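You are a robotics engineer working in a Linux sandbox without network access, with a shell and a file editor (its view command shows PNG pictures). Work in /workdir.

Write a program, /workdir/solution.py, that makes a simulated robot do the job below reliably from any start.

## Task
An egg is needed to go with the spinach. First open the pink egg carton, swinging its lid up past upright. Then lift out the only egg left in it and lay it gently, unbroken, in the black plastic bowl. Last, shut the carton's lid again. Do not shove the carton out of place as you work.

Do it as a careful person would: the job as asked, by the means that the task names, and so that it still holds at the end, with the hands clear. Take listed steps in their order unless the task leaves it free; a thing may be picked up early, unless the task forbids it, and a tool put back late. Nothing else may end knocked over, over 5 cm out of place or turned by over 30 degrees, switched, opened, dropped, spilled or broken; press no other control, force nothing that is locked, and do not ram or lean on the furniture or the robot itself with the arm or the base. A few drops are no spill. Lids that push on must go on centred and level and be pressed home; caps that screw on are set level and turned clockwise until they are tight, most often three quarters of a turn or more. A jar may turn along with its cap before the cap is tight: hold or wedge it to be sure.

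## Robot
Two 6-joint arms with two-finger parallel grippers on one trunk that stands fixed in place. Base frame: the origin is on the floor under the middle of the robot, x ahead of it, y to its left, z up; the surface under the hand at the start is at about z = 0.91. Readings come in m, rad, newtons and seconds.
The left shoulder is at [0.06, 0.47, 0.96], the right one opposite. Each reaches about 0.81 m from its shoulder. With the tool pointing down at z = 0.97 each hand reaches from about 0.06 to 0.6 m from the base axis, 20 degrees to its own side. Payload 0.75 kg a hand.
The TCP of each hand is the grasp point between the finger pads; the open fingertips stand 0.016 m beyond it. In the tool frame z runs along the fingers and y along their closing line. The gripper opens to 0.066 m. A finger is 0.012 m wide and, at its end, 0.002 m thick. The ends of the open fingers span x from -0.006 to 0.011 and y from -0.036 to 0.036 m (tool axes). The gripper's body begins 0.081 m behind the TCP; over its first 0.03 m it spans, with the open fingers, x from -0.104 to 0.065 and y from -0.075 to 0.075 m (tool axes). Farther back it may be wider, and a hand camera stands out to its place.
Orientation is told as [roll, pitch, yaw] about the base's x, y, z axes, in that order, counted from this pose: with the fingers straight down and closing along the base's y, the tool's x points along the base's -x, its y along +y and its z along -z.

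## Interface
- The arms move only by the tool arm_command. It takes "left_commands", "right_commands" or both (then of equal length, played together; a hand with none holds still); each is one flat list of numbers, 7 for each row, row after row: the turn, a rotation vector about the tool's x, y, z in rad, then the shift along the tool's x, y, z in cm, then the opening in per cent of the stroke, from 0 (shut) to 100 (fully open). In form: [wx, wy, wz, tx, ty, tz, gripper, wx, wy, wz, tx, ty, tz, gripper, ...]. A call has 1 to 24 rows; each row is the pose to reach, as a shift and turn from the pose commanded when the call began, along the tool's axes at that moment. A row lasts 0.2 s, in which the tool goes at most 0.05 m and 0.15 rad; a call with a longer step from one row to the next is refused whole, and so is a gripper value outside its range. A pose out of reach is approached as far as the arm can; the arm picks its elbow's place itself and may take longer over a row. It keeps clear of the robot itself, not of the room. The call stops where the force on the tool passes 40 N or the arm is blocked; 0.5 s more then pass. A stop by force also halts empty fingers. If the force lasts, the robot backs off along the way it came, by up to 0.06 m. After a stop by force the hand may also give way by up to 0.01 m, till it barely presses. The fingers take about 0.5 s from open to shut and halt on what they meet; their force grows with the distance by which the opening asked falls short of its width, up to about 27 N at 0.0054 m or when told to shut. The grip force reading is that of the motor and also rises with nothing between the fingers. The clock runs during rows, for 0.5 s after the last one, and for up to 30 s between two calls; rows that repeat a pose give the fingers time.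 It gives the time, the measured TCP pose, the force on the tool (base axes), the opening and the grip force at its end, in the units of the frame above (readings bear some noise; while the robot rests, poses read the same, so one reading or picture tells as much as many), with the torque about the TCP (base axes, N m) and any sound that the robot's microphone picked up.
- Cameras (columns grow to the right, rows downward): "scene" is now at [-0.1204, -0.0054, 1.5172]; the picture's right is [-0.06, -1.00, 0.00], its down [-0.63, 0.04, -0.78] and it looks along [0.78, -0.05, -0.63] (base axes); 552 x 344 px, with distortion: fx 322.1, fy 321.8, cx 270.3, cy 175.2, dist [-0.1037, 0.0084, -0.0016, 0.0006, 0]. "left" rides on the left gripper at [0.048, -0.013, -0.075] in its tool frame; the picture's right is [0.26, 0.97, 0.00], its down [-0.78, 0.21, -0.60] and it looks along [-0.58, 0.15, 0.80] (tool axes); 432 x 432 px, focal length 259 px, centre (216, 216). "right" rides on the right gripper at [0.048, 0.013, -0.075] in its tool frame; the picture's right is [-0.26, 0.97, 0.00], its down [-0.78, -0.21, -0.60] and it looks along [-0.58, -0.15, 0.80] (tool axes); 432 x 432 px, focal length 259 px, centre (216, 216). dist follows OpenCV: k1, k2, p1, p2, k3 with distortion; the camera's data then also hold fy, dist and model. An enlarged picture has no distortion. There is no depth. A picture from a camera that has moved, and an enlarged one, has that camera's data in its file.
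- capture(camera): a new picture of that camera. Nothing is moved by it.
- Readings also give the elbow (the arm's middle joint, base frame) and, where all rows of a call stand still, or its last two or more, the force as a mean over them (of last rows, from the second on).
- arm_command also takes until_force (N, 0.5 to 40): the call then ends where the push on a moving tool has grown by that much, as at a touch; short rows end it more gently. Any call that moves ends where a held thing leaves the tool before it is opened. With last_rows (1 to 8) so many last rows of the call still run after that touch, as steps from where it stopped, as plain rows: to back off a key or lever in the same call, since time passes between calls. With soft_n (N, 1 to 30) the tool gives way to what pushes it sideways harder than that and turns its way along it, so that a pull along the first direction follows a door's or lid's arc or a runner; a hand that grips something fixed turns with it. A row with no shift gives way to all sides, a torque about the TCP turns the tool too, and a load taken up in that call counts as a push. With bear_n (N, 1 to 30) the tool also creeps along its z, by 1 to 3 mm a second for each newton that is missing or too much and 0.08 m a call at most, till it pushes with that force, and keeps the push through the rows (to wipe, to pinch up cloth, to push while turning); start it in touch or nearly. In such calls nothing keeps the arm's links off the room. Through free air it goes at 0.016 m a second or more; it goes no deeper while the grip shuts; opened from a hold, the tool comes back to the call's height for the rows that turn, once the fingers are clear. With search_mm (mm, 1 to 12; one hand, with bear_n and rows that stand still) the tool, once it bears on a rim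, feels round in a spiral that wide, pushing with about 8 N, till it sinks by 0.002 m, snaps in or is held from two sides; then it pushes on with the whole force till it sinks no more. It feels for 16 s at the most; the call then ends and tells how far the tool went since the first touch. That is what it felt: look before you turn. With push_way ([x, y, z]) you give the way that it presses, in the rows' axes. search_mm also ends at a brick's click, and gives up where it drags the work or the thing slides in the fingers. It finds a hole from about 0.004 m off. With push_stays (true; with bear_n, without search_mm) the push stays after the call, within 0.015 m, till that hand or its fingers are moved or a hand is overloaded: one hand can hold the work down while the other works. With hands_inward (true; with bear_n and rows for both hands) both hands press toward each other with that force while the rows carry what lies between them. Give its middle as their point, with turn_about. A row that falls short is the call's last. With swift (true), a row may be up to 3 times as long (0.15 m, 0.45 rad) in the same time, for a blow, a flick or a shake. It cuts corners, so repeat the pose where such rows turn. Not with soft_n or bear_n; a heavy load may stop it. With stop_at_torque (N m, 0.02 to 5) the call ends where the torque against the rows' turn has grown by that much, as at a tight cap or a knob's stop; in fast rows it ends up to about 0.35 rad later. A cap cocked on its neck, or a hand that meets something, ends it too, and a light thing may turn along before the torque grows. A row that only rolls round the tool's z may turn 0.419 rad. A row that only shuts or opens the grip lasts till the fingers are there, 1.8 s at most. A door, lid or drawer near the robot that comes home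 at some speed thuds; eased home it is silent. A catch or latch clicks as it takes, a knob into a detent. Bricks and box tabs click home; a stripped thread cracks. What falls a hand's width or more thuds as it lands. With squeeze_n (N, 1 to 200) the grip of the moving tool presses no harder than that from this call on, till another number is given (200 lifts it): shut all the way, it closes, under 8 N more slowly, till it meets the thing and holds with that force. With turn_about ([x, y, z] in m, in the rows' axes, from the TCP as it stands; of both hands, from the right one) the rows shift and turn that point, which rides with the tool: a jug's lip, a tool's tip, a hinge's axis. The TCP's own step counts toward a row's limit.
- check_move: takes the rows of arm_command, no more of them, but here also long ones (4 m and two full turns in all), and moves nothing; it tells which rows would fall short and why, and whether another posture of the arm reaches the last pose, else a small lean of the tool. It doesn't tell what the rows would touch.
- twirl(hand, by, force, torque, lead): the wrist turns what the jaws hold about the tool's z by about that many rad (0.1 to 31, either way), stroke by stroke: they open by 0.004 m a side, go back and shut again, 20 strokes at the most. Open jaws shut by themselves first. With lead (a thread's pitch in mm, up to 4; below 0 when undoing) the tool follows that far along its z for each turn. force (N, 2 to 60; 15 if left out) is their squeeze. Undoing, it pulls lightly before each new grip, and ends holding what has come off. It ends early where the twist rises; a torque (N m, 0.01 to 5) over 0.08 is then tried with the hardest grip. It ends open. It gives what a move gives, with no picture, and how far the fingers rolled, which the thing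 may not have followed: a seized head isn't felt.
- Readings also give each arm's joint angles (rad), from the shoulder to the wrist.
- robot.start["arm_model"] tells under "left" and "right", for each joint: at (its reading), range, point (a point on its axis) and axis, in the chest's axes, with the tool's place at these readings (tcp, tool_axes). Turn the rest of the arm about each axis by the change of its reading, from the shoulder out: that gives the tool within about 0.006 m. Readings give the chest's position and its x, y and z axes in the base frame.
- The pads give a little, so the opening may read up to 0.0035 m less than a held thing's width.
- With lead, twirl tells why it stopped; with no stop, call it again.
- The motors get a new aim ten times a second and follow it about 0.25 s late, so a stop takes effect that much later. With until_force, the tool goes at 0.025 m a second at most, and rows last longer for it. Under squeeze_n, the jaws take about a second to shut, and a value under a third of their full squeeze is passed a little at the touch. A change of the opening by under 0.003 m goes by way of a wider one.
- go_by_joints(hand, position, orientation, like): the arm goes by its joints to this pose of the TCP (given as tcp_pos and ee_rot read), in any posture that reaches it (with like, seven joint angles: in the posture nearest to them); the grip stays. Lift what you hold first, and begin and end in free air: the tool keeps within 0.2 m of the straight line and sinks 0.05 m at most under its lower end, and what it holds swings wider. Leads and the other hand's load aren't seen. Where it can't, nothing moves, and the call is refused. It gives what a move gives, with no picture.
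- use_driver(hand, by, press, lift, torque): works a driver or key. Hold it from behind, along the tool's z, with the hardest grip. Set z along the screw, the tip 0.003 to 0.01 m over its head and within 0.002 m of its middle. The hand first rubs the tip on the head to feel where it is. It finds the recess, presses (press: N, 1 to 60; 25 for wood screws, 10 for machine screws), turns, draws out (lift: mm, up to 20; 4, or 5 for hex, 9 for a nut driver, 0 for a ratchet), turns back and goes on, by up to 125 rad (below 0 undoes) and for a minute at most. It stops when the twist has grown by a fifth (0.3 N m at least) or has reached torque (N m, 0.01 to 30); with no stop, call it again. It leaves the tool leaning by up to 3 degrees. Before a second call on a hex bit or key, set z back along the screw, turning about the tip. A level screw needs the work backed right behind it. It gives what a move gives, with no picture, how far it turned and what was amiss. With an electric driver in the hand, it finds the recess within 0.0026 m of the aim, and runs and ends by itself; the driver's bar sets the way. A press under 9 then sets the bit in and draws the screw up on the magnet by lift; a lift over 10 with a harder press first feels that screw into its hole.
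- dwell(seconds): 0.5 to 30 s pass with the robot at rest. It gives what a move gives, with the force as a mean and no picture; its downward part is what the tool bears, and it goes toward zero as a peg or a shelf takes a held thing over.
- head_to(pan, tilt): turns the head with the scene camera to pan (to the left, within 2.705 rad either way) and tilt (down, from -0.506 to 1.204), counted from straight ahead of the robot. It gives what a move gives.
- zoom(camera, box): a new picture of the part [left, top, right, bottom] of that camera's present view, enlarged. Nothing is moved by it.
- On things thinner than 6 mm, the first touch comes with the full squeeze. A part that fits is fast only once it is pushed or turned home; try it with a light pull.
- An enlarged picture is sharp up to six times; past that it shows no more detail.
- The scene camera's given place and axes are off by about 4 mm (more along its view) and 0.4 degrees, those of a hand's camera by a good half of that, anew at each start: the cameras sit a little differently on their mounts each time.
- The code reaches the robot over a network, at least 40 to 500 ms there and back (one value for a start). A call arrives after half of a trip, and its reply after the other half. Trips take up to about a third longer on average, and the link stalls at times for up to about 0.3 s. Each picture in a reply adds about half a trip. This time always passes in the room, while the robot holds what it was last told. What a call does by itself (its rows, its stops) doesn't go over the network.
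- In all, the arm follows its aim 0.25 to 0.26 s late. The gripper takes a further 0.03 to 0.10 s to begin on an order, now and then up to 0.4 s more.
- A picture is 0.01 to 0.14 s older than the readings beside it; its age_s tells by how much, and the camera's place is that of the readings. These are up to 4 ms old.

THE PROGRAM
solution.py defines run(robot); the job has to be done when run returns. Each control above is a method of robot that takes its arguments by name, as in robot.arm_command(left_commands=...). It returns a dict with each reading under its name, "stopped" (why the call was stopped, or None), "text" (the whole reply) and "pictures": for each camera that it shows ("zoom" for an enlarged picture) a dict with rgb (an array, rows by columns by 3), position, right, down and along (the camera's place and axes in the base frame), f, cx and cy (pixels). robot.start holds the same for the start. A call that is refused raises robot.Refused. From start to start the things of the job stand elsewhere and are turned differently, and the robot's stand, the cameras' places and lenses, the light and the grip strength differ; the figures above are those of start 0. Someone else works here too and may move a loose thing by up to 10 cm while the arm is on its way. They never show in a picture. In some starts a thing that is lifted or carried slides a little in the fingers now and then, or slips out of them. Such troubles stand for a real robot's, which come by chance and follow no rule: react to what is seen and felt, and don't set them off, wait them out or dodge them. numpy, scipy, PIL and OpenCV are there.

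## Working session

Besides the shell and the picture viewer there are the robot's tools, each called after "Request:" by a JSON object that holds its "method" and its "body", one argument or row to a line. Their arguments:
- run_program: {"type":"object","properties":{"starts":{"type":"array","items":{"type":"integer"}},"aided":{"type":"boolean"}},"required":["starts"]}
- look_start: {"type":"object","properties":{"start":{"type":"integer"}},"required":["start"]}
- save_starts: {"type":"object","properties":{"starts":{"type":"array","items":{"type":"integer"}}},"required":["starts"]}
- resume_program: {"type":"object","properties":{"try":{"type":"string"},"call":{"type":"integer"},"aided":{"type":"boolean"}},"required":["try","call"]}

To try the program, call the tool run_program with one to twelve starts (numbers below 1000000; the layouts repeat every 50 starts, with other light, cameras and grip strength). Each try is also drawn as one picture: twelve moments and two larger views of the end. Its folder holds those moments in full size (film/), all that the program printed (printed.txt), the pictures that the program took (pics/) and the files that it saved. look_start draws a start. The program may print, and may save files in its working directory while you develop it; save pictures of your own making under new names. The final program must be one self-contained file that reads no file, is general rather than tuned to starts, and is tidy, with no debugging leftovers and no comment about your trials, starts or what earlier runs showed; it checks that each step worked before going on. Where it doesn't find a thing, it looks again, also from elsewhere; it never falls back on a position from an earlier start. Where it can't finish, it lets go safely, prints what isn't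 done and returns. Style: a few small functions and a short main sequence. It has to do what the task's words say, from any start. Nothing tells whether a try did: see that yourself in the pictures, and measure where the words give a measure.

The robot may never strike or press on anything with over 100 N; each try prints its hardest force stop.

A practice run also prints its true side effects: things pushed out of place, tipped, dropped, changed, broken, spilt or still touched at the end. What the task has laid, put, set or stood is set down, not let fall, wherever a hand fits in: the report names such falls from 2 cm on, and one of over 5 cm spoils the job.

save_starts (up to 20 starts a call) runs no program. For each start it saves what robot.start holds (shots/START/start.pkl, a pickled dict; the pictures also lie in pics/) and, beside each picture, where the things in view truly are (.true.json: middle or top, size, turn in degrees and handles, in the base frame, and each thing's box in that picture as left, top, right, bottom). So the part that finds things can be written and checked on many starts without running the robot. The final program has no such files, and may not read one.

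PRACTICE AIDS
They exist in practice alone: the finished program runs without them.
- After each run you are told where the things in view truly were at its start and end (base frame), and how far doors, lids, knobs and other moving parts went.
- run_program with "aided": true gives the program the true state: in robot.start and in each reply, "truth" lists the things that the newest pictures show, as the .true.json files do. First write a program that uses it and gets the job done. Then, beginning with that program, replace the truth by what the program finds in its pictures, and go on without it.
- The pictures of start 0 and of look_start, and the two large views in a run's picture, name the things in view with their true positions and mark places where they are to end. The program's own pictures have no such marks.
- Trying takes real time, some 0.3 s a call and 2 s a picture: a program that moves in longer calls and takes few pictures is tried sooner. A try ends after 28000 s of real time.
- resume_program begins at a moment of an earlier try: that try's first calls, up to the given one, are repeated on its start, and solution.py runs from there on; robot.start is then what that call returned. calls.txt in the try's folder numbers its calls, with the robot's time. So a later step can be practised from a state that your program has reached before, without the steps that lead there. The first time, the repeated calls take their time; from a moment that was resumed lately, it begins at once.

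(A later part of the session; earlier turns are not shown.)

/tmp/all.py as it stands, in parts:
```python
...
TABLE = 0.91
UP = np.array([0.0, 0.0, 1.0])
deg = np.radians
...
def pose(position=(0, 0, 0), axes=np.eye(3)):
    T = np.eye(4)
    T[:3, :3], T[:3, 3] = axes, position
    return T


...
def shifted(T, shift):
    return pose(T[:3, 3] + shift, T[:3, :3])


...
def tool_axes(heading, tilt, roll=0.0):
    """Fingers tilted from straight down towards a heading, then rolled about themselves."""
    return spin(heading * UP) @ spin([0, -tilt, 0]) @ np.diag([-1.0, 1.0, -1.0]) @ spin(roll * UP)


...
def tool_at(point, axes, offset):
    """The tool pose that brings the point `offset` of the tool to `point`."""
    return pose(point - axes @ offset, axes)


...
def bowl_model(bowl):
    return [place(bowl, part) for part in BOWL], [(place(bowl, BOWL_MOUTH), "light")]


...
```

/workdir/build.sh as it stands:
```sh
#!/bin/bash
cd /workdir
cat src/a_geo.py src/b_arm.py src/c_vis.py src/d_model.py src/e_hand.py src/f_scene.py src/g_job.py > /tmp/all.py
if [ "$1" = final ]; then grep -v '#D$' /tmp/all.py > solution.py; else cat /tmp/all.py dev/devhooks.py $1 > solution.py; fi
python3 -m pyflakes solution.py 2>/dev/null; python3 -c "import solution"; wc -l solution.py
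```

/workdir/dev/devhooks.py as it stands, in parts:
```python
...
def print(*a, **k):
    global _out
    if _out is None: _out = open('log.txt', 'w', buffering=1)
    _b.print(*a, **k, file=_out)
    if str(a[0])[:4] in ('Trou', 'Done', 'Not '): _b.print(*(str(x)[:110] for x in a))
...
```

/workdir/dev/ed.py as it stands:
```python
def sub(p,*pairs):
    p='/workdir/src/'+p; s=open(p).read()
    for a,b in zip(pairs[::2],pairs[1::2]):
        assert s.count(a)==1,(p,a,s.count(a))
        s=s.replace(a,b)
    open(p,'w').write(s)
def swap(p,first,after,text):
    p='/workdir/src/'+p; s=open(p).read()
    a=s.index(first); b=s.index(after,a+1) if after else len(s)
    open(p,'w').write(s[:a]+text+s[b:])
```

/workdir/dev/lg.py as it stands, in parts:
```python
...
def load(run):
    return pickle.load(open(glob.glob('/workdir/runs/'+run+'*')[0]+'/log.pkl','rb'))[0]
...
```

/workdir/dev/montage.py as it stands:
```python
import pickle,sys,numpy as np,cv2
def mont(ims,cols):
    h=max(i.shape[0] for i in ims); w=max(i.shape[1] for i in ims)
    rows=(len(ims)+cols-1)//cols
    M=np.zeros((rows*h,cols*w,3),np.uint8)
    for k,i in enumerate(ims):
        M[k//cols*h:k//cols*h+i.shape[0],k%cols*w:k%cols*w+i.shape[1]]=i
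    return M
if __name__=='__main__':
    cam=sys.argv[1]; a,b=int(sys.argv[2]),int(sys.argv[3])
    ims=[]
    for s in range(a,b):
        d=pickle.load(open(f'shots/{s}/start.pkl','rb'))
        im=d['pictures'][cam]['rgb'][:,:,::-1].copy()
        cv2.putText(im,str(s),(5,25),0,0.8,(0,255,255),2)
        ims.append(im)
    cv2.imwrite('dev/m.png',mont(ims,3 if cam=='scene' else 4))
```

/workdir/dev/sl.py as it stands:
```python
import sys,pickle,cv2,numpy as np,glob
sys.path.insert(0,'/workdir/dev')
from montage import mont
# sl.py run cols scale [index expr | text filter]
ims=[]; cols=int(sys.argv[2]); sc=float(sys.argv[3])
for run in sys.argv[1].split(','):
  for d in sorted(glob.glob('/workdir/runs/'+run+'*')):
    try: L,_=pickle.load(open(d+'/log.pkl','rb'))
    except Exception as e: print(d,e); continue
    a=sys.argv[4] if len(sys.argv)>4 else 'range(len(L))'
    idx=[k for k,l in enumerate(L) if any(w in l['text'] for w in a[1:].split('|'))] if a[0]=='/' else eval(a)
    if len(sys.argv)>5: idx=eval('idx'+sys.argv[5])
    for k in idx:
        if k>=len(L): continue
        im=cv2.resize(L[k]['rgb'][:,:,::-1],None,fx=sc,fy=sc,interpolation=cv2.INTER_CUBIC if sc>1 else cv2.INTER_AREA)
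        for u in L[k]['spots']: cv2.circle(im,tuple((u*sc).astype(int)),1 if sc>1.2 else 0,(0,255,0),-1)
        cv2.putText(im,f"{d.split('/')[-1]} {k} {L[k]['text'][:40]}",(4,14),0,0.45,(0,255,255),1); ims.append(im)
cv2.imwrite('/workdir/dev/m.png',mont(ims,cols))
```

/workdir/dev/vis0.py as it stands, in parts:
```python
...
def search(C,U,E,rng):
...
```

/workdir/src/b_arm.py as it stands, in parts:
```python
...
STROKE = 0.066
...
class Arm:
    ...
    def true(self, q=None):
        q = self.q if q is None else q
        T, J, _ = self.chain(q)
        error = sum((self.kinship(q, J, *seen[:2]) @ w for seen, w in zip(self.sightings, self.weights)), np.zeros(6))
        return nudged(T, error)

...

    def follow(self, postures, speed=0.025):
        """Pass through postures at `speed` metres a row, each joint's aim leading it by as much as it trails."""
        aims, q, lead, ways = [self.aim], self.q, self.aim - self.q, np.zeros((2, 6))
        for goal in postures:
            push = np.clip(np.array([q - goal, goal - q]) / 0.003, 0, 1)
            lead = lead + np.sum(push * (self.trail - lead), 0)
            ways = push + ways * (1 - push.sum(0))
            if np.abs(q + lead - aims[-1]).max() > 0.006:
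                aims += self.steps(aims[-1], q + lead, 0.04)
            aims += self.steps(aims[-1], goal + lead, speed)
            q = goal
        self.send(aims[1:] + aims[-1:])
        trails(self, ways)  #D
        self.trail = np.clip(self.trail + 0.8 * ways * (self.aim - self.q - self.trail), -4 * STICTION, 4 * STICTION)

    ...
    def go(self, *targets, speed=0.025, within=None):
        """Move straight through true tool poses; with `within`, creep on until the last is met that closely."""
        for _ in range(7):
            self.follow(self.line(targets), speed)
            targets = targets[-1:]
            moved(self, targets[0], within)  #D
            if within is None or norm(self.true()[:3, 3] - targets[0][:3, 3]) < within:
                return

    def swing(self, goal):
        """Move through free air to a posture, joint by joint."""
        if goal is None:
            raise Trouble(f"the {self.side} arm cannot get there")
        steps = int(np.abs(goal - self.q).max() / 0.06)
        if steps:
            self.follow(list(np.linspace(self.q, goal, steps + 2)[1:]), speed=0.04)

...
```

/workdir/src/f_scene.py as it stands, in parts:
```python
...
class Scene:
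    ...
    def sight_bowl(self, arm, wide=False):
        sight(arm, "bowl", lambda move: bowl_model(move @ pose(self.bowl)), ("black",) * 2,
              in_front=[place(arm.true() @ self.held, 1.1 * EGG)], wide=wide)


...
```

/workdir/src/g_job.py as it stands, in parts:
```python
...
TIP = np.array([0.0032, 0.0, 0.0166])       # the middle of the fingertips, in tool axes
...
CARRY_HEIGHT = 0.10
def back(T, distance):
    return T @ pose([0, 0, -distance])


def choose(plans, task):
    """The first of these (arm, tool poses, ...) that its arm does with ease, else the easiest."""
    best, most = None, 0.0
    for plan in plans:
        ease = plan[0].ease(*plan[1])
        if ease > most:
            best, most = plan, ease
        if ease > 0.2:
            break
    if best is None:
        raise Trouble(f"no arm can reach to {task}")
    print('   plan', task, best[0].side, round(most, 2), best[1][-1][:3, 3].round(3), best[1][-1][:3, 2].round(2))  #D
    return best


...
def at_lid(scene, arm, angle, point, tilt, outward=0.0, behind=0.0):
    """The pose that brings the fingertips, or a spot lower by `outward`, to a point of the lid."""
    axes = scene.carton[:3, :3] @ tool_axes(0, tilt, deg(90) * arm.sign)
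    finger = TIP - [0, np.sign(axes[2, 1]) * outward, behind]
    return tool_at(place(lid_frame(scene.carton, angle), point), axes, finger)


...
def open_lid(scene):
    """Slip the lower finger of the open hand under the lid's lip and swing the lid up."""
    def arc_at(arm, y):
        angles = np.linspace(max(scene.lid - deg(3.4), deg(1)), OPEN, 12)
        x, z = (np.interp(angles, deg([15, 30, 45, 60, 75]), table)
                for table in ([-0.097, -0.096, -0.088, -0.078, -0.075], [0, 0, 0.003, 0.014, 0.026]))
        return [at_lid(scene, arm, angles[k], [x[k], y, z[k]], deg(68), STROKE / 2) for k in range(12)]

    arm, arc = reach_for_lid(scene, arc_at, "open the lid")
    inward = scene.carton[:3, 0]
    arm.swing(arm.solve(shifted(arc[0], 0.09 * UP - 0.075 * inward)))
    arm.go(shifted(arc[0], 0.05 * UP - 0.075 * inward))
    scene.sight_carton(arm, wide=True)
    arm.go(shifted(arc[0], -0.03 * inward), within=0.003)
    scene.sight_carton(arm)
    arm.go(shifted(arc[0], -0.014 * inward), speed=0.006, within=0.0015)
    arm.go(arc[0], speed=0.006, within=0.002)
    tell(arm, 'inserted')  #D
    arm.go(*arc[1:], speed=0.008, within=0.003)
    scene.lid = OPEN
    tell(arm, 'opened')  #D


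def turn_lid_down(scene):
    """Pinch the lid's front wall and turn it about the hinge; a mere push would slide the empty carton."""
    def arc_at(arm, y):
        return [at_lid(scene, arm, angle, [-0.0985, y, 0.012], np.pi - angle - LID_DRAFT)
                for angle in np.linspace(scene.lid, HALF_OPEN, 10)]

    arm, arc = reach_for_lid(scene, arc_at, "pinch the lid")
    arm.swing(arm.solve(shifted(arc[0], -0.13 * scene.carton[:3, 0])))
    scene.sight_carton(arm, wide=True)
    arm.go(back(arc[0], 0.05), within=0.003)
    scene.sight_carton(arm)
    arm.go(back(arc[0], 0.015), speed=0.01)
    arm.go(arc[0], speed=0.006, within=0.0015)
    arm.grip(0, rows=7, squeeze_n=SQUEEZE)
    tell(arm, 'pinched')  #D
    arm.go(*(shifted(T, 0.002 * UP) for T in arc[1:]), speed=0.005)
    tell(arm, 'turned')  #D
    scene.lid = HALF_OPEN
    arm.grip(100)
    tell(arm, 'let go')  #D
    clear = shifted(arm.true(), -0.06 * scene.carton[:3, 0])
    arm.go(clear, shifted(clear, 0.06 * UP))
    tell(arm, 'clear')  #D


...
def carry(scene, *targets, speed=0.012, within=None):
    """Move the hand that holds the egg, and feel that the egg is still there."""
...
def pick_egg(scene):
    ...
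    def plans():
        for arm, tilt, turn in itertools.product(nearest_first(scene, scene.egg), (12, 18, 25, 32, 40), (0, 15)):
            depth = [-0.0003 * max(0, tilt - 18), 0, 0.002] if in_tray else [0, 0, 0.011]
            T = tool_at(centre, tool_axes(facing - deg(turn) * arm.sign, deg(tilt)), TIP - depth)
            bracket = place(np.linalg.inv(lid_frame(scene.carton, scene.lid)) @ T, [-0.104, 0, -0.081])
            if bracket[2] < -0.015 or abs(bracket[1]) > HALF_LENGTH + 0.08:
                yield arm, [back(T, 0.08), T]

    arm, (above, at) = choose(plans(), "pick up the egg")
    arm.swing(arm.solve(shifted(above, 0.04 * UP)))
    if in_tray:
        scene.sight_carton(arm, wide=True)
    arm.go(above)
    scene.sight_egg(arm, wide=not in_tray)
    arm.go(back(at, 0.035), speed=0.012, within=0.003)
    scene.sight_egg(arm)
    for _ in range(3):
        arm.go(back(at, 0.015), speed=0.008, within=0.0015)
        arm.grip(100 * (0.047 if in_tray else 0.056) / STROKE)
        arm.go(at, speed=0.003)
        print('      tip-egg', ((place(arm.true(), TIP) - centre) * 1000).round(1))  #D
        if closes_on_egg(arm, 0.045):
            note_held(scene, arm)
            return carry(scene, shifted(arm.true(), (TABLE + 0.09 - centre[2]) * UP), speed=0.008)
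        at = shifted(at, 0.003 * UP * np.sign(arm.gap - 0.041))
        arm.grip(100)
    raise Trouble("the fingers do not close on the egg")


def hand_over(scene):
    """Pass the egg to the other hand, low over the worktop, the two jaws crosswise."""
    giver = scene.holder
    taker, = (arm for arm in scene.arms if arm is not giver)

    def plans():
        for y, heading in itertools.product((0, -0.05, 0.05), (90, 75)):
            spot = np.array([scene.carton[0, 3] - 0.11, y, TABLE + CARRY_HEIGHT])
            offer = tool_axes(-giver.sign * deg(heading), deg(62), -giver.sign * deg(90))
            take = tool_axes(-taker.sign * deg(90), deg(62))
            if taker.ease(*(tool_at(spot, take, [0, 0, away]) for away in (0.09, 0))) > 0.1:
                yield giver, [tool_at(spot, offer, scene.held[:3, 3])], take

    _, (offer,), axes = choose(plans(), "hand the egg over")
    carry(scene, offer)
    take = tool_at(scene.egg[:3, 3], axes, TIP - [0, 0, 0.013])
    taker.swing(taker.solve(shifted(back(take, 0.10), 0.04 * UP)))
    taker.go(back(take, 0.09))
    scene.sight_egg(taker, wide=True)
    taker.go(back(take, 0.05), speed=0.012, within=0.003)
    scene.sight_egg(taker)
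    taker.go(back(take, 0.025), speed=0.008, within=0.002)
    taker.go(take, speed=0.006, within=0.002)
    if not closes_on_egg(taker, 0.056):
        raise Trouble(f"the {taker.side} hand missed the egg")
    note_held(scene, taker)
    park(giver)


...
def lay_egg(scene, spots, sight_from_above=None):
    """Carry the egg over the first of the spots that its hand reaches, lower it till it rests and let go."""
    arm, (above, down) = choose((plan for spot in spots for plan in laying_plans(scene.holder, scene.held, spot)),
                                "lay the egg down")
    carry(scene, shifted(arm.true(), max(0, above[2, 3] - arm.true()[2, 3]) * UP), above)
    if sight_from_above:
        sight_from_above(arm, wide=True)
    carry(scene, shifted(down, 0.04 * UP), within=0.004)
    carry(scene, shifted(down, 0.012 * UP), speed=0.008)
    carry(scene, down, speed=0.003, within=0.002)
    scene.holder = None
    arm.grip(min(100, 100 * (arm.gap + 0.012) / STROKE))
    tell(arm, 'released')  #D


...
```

```bash
cd /workdir && cut -c1-175 runs/018_start8/log.txt | sed 's/  */ /g'
```

```text
 [0] find carton sh 0.97 [ 0.6447 -0.2211] [-0.2 6.8] -0.0105
saved open_lid6 8.9
 plan open the lid right 0.19 [ 0.739 -0.238 1.053] [ 0.93 -0. -0.37]
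 [1] carton right sh 0.94 r [-0.5 -0.4 2.3] t [-7.6 -0.1 0.7] ex [6.4] sd [1.3 1.3 1.4]
 ~ 23.7 None err [ 0.6 0.8 -0.2] rot [-0.7 0. 0.5] lead [ 4 7 12 -16 1 13] dq [ 1 -2 2 2 5 13]
 [2] carton right sh 0.96 r [-0.4 0.5 -0.1] t [ 0.5 -2.3 -0.7] ex [7.1] sd [0.9 1.1 2.2]
 ~ 27.5 0.003 err [-2.1 7.3 3.1] rot [-0.1 -0.2 1. ] lead [ 1 9 -8 -17 4 19] dq [-11 2 5 -1 4 9]
 ~ 28.7 0.003 err [-1.4 2.5 -3.3] rot [0.1 0.2 0.3] lead [-1 5 8 -8 6 2] dq [ -5 -4 -4 8 1 -14]
 ~ 29.9 0.003 err [-0.4 2.3 -1.7] rot [ 0.7 0.2 -0.1] lead [ -4 -29 -6 -7 7 1] dq [-4 -4 3 -6 1 -8]
 [3] carton right sh 0.80 r [-0.3 0.8 -0.4] t [ 0.4 -1.7 -0.5] ex [7.2] sd [0.6 0.3 1.2]
 ~ 33.0 0.0015 err [ 0.7 -0.5 -0.8] rot [ 0.2 -0. -0.5] lead [-4 2 -3 -9 -3 -1] dq [-1 -4 4 -3 -7 -3]
 ~ 34.5 0.002 err [ 0.9 -0.2 0. ] rot [ 0.2 -0.1 -0. ] lead [-2 1 -3 -1 0 -8] dq [ 2 -2 1 6 2 -7]
 inserted r t 34.5 [ 0.5987 -0.238 0.9926] j5 0.55 str 0.443 F 17 gap 0.0661 0.1 | lid 6.8 ct [0.65, -0.22, 0.93] -90.0 egg [0.626, -0.196, 0.945] 1 
 ~ 42.1 0.003 err [-0.8 0. -4.1] rot [-0.5 0.8 -0.1] lead [ -3 -2 -2 -15 -5 10] dq [ -1 -3 1 -12 -11 16]
 ~ 43.6 0.003 err [ 0.2 -1.5 -0.4] rot [-0.5 0.4 -0.2] lead [ -2 -32 11 -25 -13 23] dq [ 1 -4 9 -10 -13 18]
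 opened r t 43.6 [ 0.7394 -0.2397 1.0521] j5 0.58 str 0.577 F 3 gap 0.0661 0.2 | lid 103.4 ct [0.65, -0.22, 0.93] -90.0 egg [0.626, -0.196, 0.945] 2 
 ~ 45.4 None err [-0.5 -0.2 -5. ] rot [-0.3 0.1 0. ] lead [ 3 -32 -4 -3 -5 -3] dq [ -1 -1 -13 20 5 -19]
 [4] find carton sh 0.94 [ 0.6451 -0.2211] [1.000e-01 1.056e+02] -0.0004
 [5] find carton sh 0.96 [ 0.645 -0.2212] [1.00e-01 1.06e+02] -0.0004
 [6] find bowl sh 0.80 [0.76, 0.32, 0.19, 0.42] [0.4965 0.1099]
 [7] find egg sh 1.10 [ 0.6204 -0.1967 0.9419] [0.01 0.01 1. ]
saved move_egg6 51.6
 plan pick up the egg right 0.3 [ 0.619 -0.197 0.958] [ 0.53 0. -0.85]
 [8] carton right sh 0.90 r [0. 0.4 0.2] t [-0.4 -0.4 0.2] ex [105.5] sd [0.8 1.5 0.8]
 ~ 62.1 None err [2.5 2.2 0.2] rot [ 0.4 -0.3 -0.1] lead [ 4 4 7 -11 -6 3] dq [ 0 -9 13 -1 3 -3]
 [9] egg right sh 1.00 r [ 0.1 0.1 -0. ] t [-1.6 0.4 0. ] ex [-0.5 0.2] sd [6.6 4.3 4.4]
 ~ 65.7 0.003 err [-0.8 6.2 3.2] rot [ 0.6 -0.4 -0. ] lead [ 1 3 -4 -12 -9 -3] dq [ -9 -3 14 -1 -3 -10]
 ~ 66.9 0.003 err [ 0.2 1.6 -4.2] rot [-0.1 -0.1 0.4] lead [ 0 -16 -4 -8 5 -2] dq [-2 -3 -9 4 14 -1]
 ~ 67.9 0.003 err [-1.1 -1.9 -3.2] rot [-0.7 0.5 -0.1] lead [ 0 -18 -8 -5 2 -2] dq [ 0 -3 -2 5 -9 0]
 ~ 68.9 0.003 err [-0.5 -0.1 -0.4] rot [-0. 0.4 -0. ] lead [ 1 -21 -1 -12 -8 3] dq [ 1 -3 7 -6 -10 4]
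 [10] egg right sh 1.00 r [-0. -0. -0.] t [-0.1 -1.1 0.7] ex [-0.4 0. ] sd [5.2 2.4 2.3]
 ~ 72.1 0.0015 err [-2.1 1.4 0.1] rot [-0.1 -0.1 0.1] lead [ -4 8 -13 -7 -3 -1] dq [-5 5 -9 4 3 -5]
 ~ 73.1 0.0015 err [ 0.9 -1.5 -1. ] rot [-0.3 -0. 0.1] lead [ -1 6 -12 -9 4 2] dq [ 2 -2 0 2 1 4]
 ~ 74.3 0.0015 err [0.4 0.8 2.8] rot [-0.2 -0.1 0.2] lead [ 1 -12 0 -7 -5 6] dq [-2 -2 12 2 -9 5]
 ~ 75.3 0.0015 err [-0. 1.4 2.5] rot [0. 0. 0.2] lead [ -2 -17 10 -10 -13 10] dq [-2 -2 12 -3 -9 5]
 ~ 76.3 0.0015 err [1. 1.2 2.8] rot [ 0.5 -0.2 -0.2] lead [ -2 -18 19 -12 -15 7] dq [ 0 -2 12 -5 -4 -2]
 ~ 77.3 0.0015 err [ 0.2 -0.6 -2.8] rot [-0.1 0. -0.1] lead [ -1 -20 11 -7 -9 -1] dq [ 0 -2 -6 4 6 -5]
 ~ 78.5 0.0015 err [1.6 0.5 5.2] rot [ 0.2 -0.3 -0.2] lead [ -1 -21 8 -10 -10 0] dq [ 0 -2 19 -1 -12 0]
 ~ 82.3 None err [-0.8 0.6 1.4] rot [-0.2 -0.1 0. ] lead [ -4 8 6 -6 -14 -1] dq [-2 2 1 3 -4 -1]
 tip-egg [3.8 0.6 1.9]
 gripped r t 84.9 [ 0.6202 -0.1969 0.9605] j5 1.01 str 0.561 F 10 gap 0.0405 7.3 | lid 104.1 ct [0.653, -0.219, 0.93] -90.0 egg [0.63, -0.196, 0.945] 2 
 ~ 87.9 None err [-0.1 -0.8 -8.8] rot [-0.3 0.5 0.3] lead [ -1 6 -19 -8 9 1] dq [ 2 -1 -24 -1 17 2]
 carried r t 87.9 [ 0.6201 -0.1977 1.0097] j5 1.18 str 0.578 F 33 gap 0.0404 7.9 | lid 104.1 ct [0.654, -0.219, 0.93] -90.0 egg [0.63, -0.197, 0.994] 1 
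 plan hand the egg over right 0.44 [ 0.541 -0.016 1.017] [ 0.23 0.85 -0.47]
 ~ 95.6 None err [ 1.5 -1.2 -5.6] rot [-0.9 0.2 -0.4] lead [ 1 1 13 14 -8 -16] dq [ 0 -6 1 22 5 -17]
 carried r t 95.6 [ 0.5423 -0.0173 1.0116] j5 0.76 str 0.547 F 5 gap 0.0404 7.4 | lid 104.1 ct [0.654, -0.219, 0.93] -90.0 egg [0.549, -0.005, 1.004] 65 
 ~ 104.0 None err [ 0.1 -0.7 -3.6] rot [-0.2 0.6 -0.4] lead [ 5 11 -4 -9 -6 6] dq [ 1 -11 5 -8 -8 3]
 [11] egg left sh 0.80 r [-0.4 0.4 -0.9] t [-11.7 0.8 3.5] ex [1.2 0.4] sd [4.2 3. 3.9]
 ~ 108.1 0.003 err [ 0.6 -0.6 4.3] rot [-0.4 -0.6 -0. ] lead [ 4 15 -20 -9 -3 7] dq [ 0 2 6 -3 2 3]
 ~ 109.3 0.003 err [-1.2 -1.4 -2.1] rot [ 0.1 0.3 -0.3] lead [ 3 9 -1 -9 -3 3] dq [-2 -6 5 1 -6 -3]
 [12] egg left sh 0.72 r [-0.2 0.1 0.1] t [0.1 0.5 1.8] ex [ 0.8 -0.5] sd [2.4 1.8 2.1]
 ~ 112.6 0.002 err [ 1.9 -1.2 4.6] rot [-0.1 -0.6 0. ] lead [ 3 6 2 0 -6 -5] dq [-1 -5 23 8 -3 -9]
 ~ 113.8 0.002 err [-1.4 -2. -4. ] rot [ 0.1 0.3 -0.1] lead [ 3 -13 -4 -6 -3 7] dq [-4 -5 -2 -1 2 1]
 ~ 115.0 0.002 err [-6.3 -6.1 -5.5] rot [ 0.2 0.5 -0.8] lead [ -1 -17 -9 -9 1 5] dq [-13 -5 -7 -2 0 3]
 ~ 116.3 0.002 err [-1.8 -1.3 -5.5] rot [ 0.2 0.2 -0.4] lead [ -1 -21 -13 -11 1 10] dq [-3 -5 -6 -2 0 9]
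 ~ 117.3 0.002 err [ 0.2 0.5 -2.8] rot [ 0.1 0.2 -0. ] lead [ 0 -24 -14 -11 0 9] dq [ 1 -3 -2 -1 -1 2]
 ~ 118.3 0.002 err [ 0.3 0.8 -3.5] rot [0.3 0.3 0.1] lead [ 3 -26 -16 -8 -2 6] dq [ 1 -3 -2 3 -1 -3]
 ~ 119.3 0.002 err [ 0.5 0.5 -2.4] rot [0.2 0.3 0.1] lead [ 4 -29 -16 -5 -3 4] dq [ 1 -3 0 1 -1 -3]
 ~ 121.5 0.002 err [-0.3 -0.1 4.3] rot [-0.2 -0.2 -0.2] lead [ 4 9 -7 -9 -10 3] dq [ 0 2 9 1 -6 -4]
 ~ 122.5 0.002 err [ 1.1 -0.3 3.3] rot [-0.2 -0.3 0.2] lead [ 4 9 5 -5 -8 1] dq [ 0 0 9 1 1 -4]
 ~ 123.5 0.002 err [0.6 0.3 0.2] rot [0.1 0.2 0.3] lead [ 4 6 5 -2 -5 -7] dq [ 0 0 2 4 1 -9]
 gripped l t 126.8 [ 5.3640e-01 -6.0000e-04 1.0064e+00] j5 1.02 str 0.579 F 15 gap 0.042 7.3 | lid 104.1 ct [0.654, -0.219, 0.93] -90.0 egg [0.547, -0.005, 0.995] 65 
 ~ 130.6 None err [ 1. -0.3 -8.4] rot [-0.5 0.8 0.1] lead [ -2 -33 -15 -6 2 7] dq [ 2 -13 0 1 -4 -1]
 plan lay the egg down left 0.31 [0.497 0.109 0.938] [ 0.26 -0.22 -0.94]
 ~ 140.0 None err [ 0.8 0.4 -0.6] rot [-0.3 -0.3 -0.1] lead [ 6 14 -20 -11 14 8] dq [ 2 5 -11 -3 14 4]
 carried l t 140.0 [0.498 0.1095 1.0215] j5 1.24 str 0.558 F 21 gap 0.0417 7.7 | lid 104.1 ct [0.654, -0.219, 0.93] -90.0 egg [0.509, 0.108, 1.01] 105 
 [13] bowl left sh 0.66 r [ 0.7 -0.9 -0.6] t [ 3.1 2.2 -5.7] ex [] sd [2.3 1.7 0.2]
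 ~ 143.5 0.004 err [-0.9 -0.9 -3.9] rot [-0.1 0.5 -0.1] lead [ 5 -32 3 -13 -7 11] dq [ 0 -6 -2 -9 1 4]
 ~ 144.8 0.004 err [ 0.5 -0.2 -1.7] rot [0. 0.1 0.4] lead [ 5 -35 -9 -9 2 1] dq [-1 -4 1 3 2 -9]
 carried l t 144.8 [0.4977 0.1089 0.9764] j5 1.12 str 0.541 F 8 gap 0.0417 7.9 | lid 104.1 ct [0.654, -0.219, 0.93] -90.0 egg [0.504, 0.106, 0.97] 105 
 ~ 146.9 None err [-0.1 -1.1 -1.9] rot [ 0.3 0. -0.3] lead [ 1 7 7 -7 -9 -2] dq [-3 -6 5 3 -2 3]
 carried l t 146.9 [0.4971 0.108 0.9482] j5 1.03 str 0.532 F 5 gap 0.0417 7.5 | lid 104.1 ct [0.654, -0.219, 0.93] -90.0 egg [0.504, 0.106, 0.942] 105 
 ~ 148.6 0.002 err [ 0.3 -0.3 1.3] rot [ 0.2 -0. -0.2] lead [ 0 6 15 -7 -17 6] dq [-1 -2 9 2 -9 3]
 carried l t 148.6 [0.4975 0.1088 0.9393] j5 1.0 str 0.529 F 9 gap 0.0417 7.8 | lid 104.1 ct [0.654, -0.219, 0.93] -90.0 egg [0.504, 0.106, 0.933] 105 
 released l t 149.9 [0.4969 0.1093 0.9379] j5 1.0 str 0.528 F 3 gap 0.0539 0.0 | lid 104.1 ct [0.654, -0.219, 0.93] -90.0 egg [0.501, 0.11, 0.935] 94 
 ~ 154.3 None err [0.9 0.9 3.2] rot [-0.3 -0.2 0.1] lead [ 4 9 -8 -10 6 5] dq [ 3 3 5 -3 -2 0]
 [14] find carton sh 0.94 [ 0.6484 -0.2205] [ 0. 106.2] -0.0003
 [15] find bowl sh 0.83 [0.75, 0.27, 0.26, 0.31] [0.4965 0.1099]
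 [16] find egg sh 0.23 [ 0.8066 -0.3491 0.9313] [-0.71 -0.7 -0. ]
 [17] find egg sh 0.80 [0.4921 0.1147 0.9342] [ 0.87 -0.49 0. ]
 [18] find carton sh 0.96 [ 0.6483 -0.2206] [ -0. 106.5] -0.0003
saved shut_lid6 158.2
 plan pinch the lid right 0.1 [ 0.649 -0.307 1.039] [ 0.98 -0. 0.21]
 [19] carton right sh 0.98 r [ 0.2 -0.1 0.4] t [-0.8 -3.1 -1.1] ex [105.3] sd [0.7 0.6 1.1]
 ~ 171.3 0.003 err [-4.1 8.1 -5.5] rot [0.9 0.8 0.5] lead [ -1 9 -28 -4 15 -7] dq [-11 1 -13 -14 2 -6]
 ~ 172.3 0.003 err [ 0.6 0.6 -1.8] rot [-0.5 0.4 -0.1] lead [ -1 1 -15 -4 3 -2] dq [ -3 -8 10 3 -12 4]
 [20] carton right sh 0.98 r [-0.2 0.5 -0.3] t [-0.9 -1. 0.8] ex [104.9] sd [7.3 2.2 3.6]
 ~ 175.5 None err [ 1.2 2. -1.9] rot [ 0.3 0.3 -0.1] lead [ -3 -4 -4 -6 -10 -5] dq [ -2 -10 14 -5 -8 -1]
 ~ 177.1 0.0015 err [-0.8 -1.7 1.1] rot [-0. 0.3 -0. ] lead [ 0 1 -6 -16 -4 7] dq [ 3 4 1 -11 -8 11]
 ~ 178.3 0.0015 err [ 0. -0.2 0.3] rot [ 0.3 0.1 -0.2] lead [ 2 0 -2 -10 -11 6] dq [ 1 0 3 -6 -3 -1]
 pinched r t 183.5 [ 0.7278 -0.3058 1.0497] j5 0.63 str 0.567 F 12 gap 0.0013 8.5 | lid 106.1 ct [0.649, -0.219, 0.93] -90.0 egg [0.501, 0.112, 0.934] 91 
 ~ 190.6 None err [1.7 2.8 4.1] rot [ 0.3 -0.2 0.5] lead [ 1 2 11 -4 12 2] dq [-1 1 12 5 11 -4]
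 turned r t 190.6 [ 0.6511 -0.3046 1.0452] j5 0.98 str 0.439 F 8 gap 0.0013 9.1 | lid 63.3 ct [0.649, -0.218, 0.93] -90.0 egg [0.501, 0.112, 0.934] 91 
 let go r t 192.2 [ 0.6508 -0.3041 1.0435] j5 0.98 str 0.439 F 4 gap 0.0657 0.0 | lid 62.9 ct [0.649, -0.218, 0.93] -90.0 egg [0.501, 0.112, 0.934] 91 
 ~ 195.0 None err [ 1.4 4.4 -11.6] rot [-0.1 1.4 1. ] lead [ 0 -29 -10 -2 3 -12] dq [ -1 -15 -4 12 14 -16]
 clear r t 195.0 [ 0.5923 -0.2997 1.0919] j5 0.93 str 0.395 F 11 gap 0.0657 0.1 | lid 62.9 ct [0.649, -0.218, 0.93] -90.0 egg [0.501, 0.112, 0.934] 91 
 [21] find carton sh 0.90 [ 0.6433 -0.2191] [-0.4 63.8] -0.0003
saved shut_lid5 205.4
 plan press the lid right 0.22 [ 0.622 -0.336 1.014] [ 0.79 -0.01 -0.62]
 [22] carton right sh 0.83 r [-0.1 0.7 0.2] t [ 3. -0.1 1.1] ex [63.6] sd [4.2 1.1 2.6]
 ~ 215.6 0.003 err [ 0.1 4.6 -2. ] rot [-0.1 0.2 0.4] lead [ 1 2 -11 -6 4 -1] dq [-7 -8 8 -1 -5 1]
 ~ 216.8 0.003 err [ 0.5 2.3 -8.3] rot [-0.1 1. 0.3] lead [ 1 -26 10 -15 -11 7] dq [ -2 -11 1 -7 -6 7]
 ~ 217.8 0.003 err [ 1.5 0.5 -7.1] rot [-0.2 0.6 -0.1] lead [ 0 -35 11 -8 -12 2] dq [ -1 -12 2 2 -2 -2]
 ~ 219.0 0.003 err [ 1.1 1.1 -5.8] rot [-0.2 0.5 -0. ] lead [ -2 -42 12 -4 -13 -2] dq [ -2 -10 2 2 -2 -2]
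 ~ 220.1 0.003 err [ 0.8 1.1 -4.7] rot [ 0.1 0.5 -0. ] lead [ -2 -48 13 -7 -14 -4] dq [-1 -8 2 -3 -2 -2]
 ~ 221.1 0.003 err [-0.3 0.5 0.7] rot [ 0.1 -0. -0. ] lead [ -2 -46 14 -9 -16 -5] dq [-1 1 1 0 -2 -2]
 ~ 229.5 None err [-1. 1.9 6.4] rot [ 0.3 -0.6 0.4] lead [ 4 -35 13 -16 -12 10] dq [-2 11 0 -7 3 7]
 pressed r t 229.5 [ 0.6213 -0.3338 1.02 ] j5 0.47 str 0.47 F 21 gap 0.0657 0.0 | lid -0.0 ct [0.649, -0.217, 0.93] -90.0 egg [0.501, 0.112, 0.934] 91 
 ~ 230.9 None err [-0.7 1.4 3.9] rot [ 0.1 -0.2 0.3] lead [ -1 -32 -9 -17 2 9] dq [ -1 6 3 -10 -2 13]
 ~ 232.7 None err [-0.5 -2.7 -1.7] rot [ 0.1 -0.1 0. ] lead [ 11 -28 0 -15 15 9] dq [ 6 4 -13 1 13 0]
 [23] find carton sh 0.94 [ 0.6441 -0.2185] [-0.4 -0.2] 0.0000
Done: the egg lies in the bowl and the carton is shut.
```

```bash
cd /workdir && grep -h 'bowl left\|Trou\|find bowl' runs/018_start{4,13}/log.txt | cut -c1-150; python3 dev/sl.py 018 4 0.9 '/bowl left'; python3 - <<'E'
import pickle,numpy as np,glob
np.set_printoptions(linewidth=200,suppress=True)
for d in sorted(glob.glob('/workdir/runs/018*')):
    TR=pickle.load(open(d+'/log.pkl','rb'))[1]
    for side in ('left','right'):
        T=[t for t in TR if t[0]==side]
        L=np.array([t[3] for t in T])*1000; W=np.array([t[4] for t in T]); P=np.array([t[5] for t in T])*1000
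        out=[]
        for j in range(6):
            o=''
            for w in (0,1):
                m=W[:,w,j]>.95
                o+=f"{L[m,j].mean():.0f}±{L[m,j].std():.0f}({(L[m,j]-P[m,w,j]).std():.0f}) " if m.sum()>1 else '- '
            out.append(o)
        print(d[-7:],side[0],'| '.join(out))
E
```

```text
  [6] find bowl sh 0.68 [0.25, 0.65, 0.21, 0.28] [0.4681 0.2436]
  [13] bowl left sh 0.35 r [-2.2 -0.3  0.5] t [ 1.  10.3 -5.1] ex [] sd [2.4 1.4 0.3]
Trouble: the left hand does not see the bowl where it was
  [15] find bowl sh 0.69 [0.28, 0.67, 0.29, 0.25] [0.468  0.2437]
  [16] bowl left sh 0.70 r [ 5.8 -1.4 -1.2] t [-2.6 -2.9 -1.6] ex [] sd [1.9 1.7 0.4]
  [18] find bowl sh 0.72 [0.33, 0.66, 0.31, 0.34] [0.4685 0.2441]
  [6] find bowl sh 0.70 [0.65, 0.29, 0.4, 0.26] [0.5294 0.2024]
  [13] bowl left sh 0.72 r [-3.5  0.7 -1.4] t [ -9.8   2.9 -16.1] ex [] sd [0.9 0.6 0.3]
  [15] find bowl sh 0.69 [0.69, 0.27, 0.38, 0.29] [0.5297 0.2025]
start13 l 9±12(16) 5±3(4) | -12±2(3) 11±5(9) | -15±7(10) 8±6(8) | -12±2(3) -9±7(5) | -7±4(5) 6±6(10) | 7±9(13) 7±3(3) 
start13 r -6±4(4) -2±4(7) | -34±12(16) -5±3(6) | -8±7(10) 4±6(9) | 8±8(11) 13±8(9) | -10±4(5) 2±6(7) | -6±9(11) 4±8(11) 
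_start4 l 12±13(18) 5±1(2) | -15±4(4) 15±4(4) | -14±5(8) -2±3(7) | -20±2(3) -4±4(5) | -7±4(5) 4±4(5) | 5±9(13) 14±2(0) 
_start4 r 4±12(15) 5±3(3) | -22±8(9) 11±4(5) | -15±6(9) 6±4(5) | -10±6(6) -8±7(9) | -2±4(5) 6±5(6) | 4±10(13) 4±7(6) 
_start8 l 8±10(14) 4±1(1) | -21±9(10) 12±5(6) | -14±9(12) 1±8(10) | -13±6(7) -7±3(4) | -6±6(6) 8±5(8) | 3±7(9) 5±5(5) 
_start8 r 1±6(8) 3±3(4) | -27±11(11) 5±5(6) | -11±8(10) 6±8(10) | -11±6(8) -7±7(8) | -7±6(7) 6±7(10) | 0±7(10) 7±7(9) 
```

View /workdir/dev/m.png

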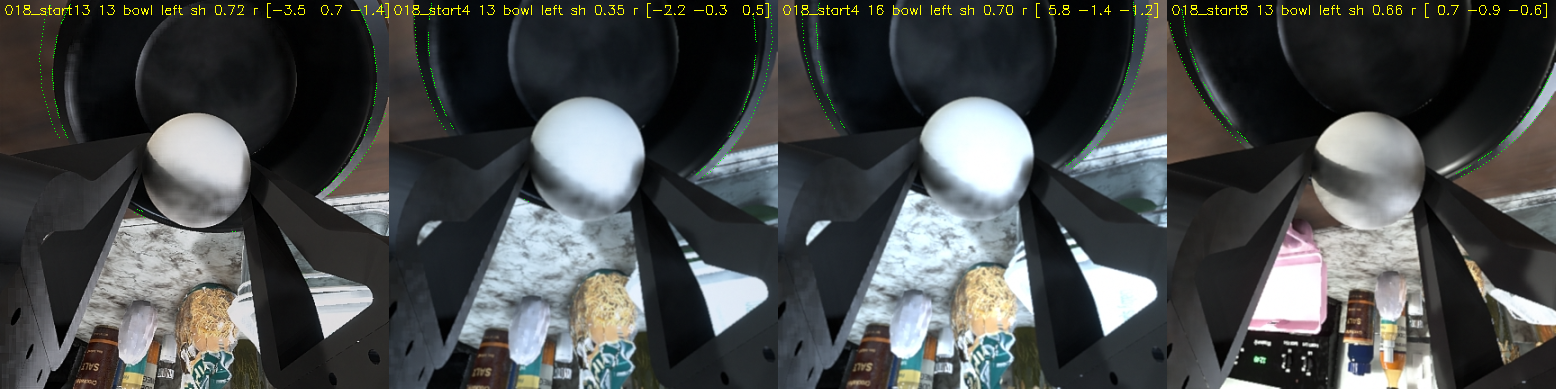

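```bash
cd /workdir && python3 - <<'E'
import sys; sys.path.insert(0,'dev')
from ed import *
sub('f_scene.py','lambda move: bowl_model(move @ pose(self.bowl)), ("black",) * 2,','lambda move: (bowl_model(move @ pose(self.bowl))[0], []), ("black",) * 2,')
sub('b_arm.py','def follow(self, postures, speed=0.025):','def follow(self, postures, speed, learning=0.6):','self.trail + 0.8 * ways','self.trail + learning * ways',
'[1:]), speed=0.04)','[1:]), 0.04, learning=0)','for _ in range(7):','for _ in range(8):')
sub('g_job.py','if ease > 0.2:','if ease > 0.25:',
'''        return [at_lid(scene, arm, angles[k], [x[k], y, z[k]], deg(68), STROKE / 2) for k in range(12)]''',
'''        return [at_lid(scene, arm, angles[k], [x[k], y, z[k]], deg(68 + 0.6 * k), STROKE / 2) for k in range(12)]''',
'''            T = tool_at(centre, tool_axes(facing - deg(turn) * arm.sign, deg(tilt)), TIP - depth)
''','''            T, lifted = (tool_at(point, tool_axes(facing - deg(turn) * arm.sign, deg(lean)), TIP - depth)
                         for point, lean in ((centre, tilt), (np.r_[centre[:2], TABLE + 0.09], tilt + 10)))
''','yield arm, [back(T, 0.08), T]','yield arm, [back(T, 0.08), T, lifted]','arm, (above, at) = choose','arm, (above, at, lifted) = choose',
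'carry(scene, shifted(arm.true(), (TABLE + 0.09 - centre[2]) * UP), speed=0.008)','carry(scene, lifted, speed=0.008)',
'''        for y, heading in itertools.product((0, -0.05, 0.05), (90, 75)):
            spot = np.array([scene.carton[0, 3] - 0.11, y, TABLE + CARRY_HEIGHT])''',
'''        for y, x, heading in itertools.product((0, -0.05, 0.05), (-0.11, -0.15, -0.19), (90, 75)):
            spot = np.array([scene.carton[0, 3] + x, y, TABLE + CARRY_HEIGHT])''',
'for away in (0.09, 0))) > 0.1:','for away in (0.09, -0.01))) > 0.25:',
'''    carry(scene, shifted(down, 0.012 * UP), speed=0.008)
    carry(scene, down, speed=0.003, within=0.002)''','''    carry(scene, shifted(down, 0.014 * UP), speed=0.008, within=0.003)
    carry(scene, down, speed=0.003)''',
'within=0.0015)\n    arm.go(arc[0], speed=0.006, within=0.002)','within=0.002)\n    arm.go(arc[0], speed=0.006, within=0.0025)',
'arm.go(arc[0], speed=0.006, within=0.0015)','arm.go(arc[0], speed=0.006, within=0.002)',
'speed=0.008, within=0.0015)','speed=0.008, within=0.002)')
E
./build.sh
cat > dev/su.py <<'E'
import sys,glob,re,numpy as np
for d in sorted(sum((glob.glob('/workdir/runs/'+r+'*') for r in sys.argv[1].split(',')),[])):
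    try: L=open(d+'/log.txt').read().splitlines()
    except Exception: continue
    T='\n'.join(L); o=[d.split('/')[-1]]
    ct=[(l.split()[0],np.array(eval(m.group(1)))) for l in L if (m:=re.search(r'ct (\[.*?\])',l))]
    if ct:
        o.append('ct '+' '.join(f"{n[:4]}{(p-ct[0][1])[0]*1000:+.0f},{(p-ct[0][1])[1]*1000:+.0f}" for n,p in ct if n in('opened','gripped','pinched','turned','pressed')))
    o.append('lid '+' '.join(m[1] for m in re.findall(r'(opened|pinched|clear|pressed) .*?lid (\S+)',T)))
    o.append('gap '+' '.join(re.findall(r'gripped .*?gap (\S+)',T)))
    o.append('F%d str%.3f'%(max(map(int,re.findall(r' F (\d+)',T)),default=0),max(map(float,re.findall(r' str (\S+)',T)),default=0)))
    o.append('ease '+' '.join(a[0][0]+a[1] for a in re.findall(r'plan .*? (left|right) (\S+)',T)))
    for n in ('carton','egg','bowl'): o.append(n[0]+'%s'%min(re.findall(n+r' (?:left|right) sh (\S+)',T),default='-'))
    o.append('fc%s fb%s fe%s'%(min(re.findall(r'find carton sh (\S+)',T),default='-'),min(re.findall(r'find bowl sh (\S+)',T),default='-'),'/'.join(re.findall(r'find egg sh (\S+)',T)[:8])))
    z=[re.search(r'egg \[.*?, .*?, (.*?)\] (\d+)',L[k-1]) for k,l in enumerate(L) if 'released' in l]
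    o.append('lay '+' '.join(m.group(1)+'@'+m.group(2) for m in z if m))
    print(' | '.join(o))
E
python3 dev/su.py 018
```

```text
1103 solution.py
018_start13 | ct open+0,+0 grip+2,+0 grip+2,-1 pinc-2,-1 turn+0,-4 pres-1,-5 | lid 103.9 106.1 62.2 -0.0 | gap 0.0391 0.0413 | F30 str0.581 | ease r0.34 r0.29 r0.44 l0.2 r0.24 r0.34 | c0.82 | e0.89 | b0.72 | fc0.87 fb0.69 fe1.10/0.45/0.76 | lay 0.938@109
018_start4 | ct open+1,+0 grip+3,+0 grip+3,+0 pinc-2,+0 turn-4,+3 pres-3,+2 | lid 103.2 105.8 63.0 -0.0 | gap 0.0409 0.0405 | F30 str0.564 | ease r0.35 r0.32 r0.52 l0.82 l0.8 r0.35 r0.43 | c0.66 | e0.79 | b0.35 | fc0.89 fb0.68 fe1.10/0.40/0.84 | lay 0.935@110
018_start8 | ct open+0,+0 grip+3,+1 grip+4,+1 pinc-1,+1 turn-1,+2 pres-1,+3 | lid 103.4 106.1 62.9 -0.0 | gap 0.0405 0.042 | F33 str0.579 | ease r0.19 r0.3 r0.44 l0.31 r0.1 r0.22 | c0.80 | e0.72 | b0.66 | fc0.90 fb0.80 fe1.10/0.23/0.80 | lay 0.933@105
```

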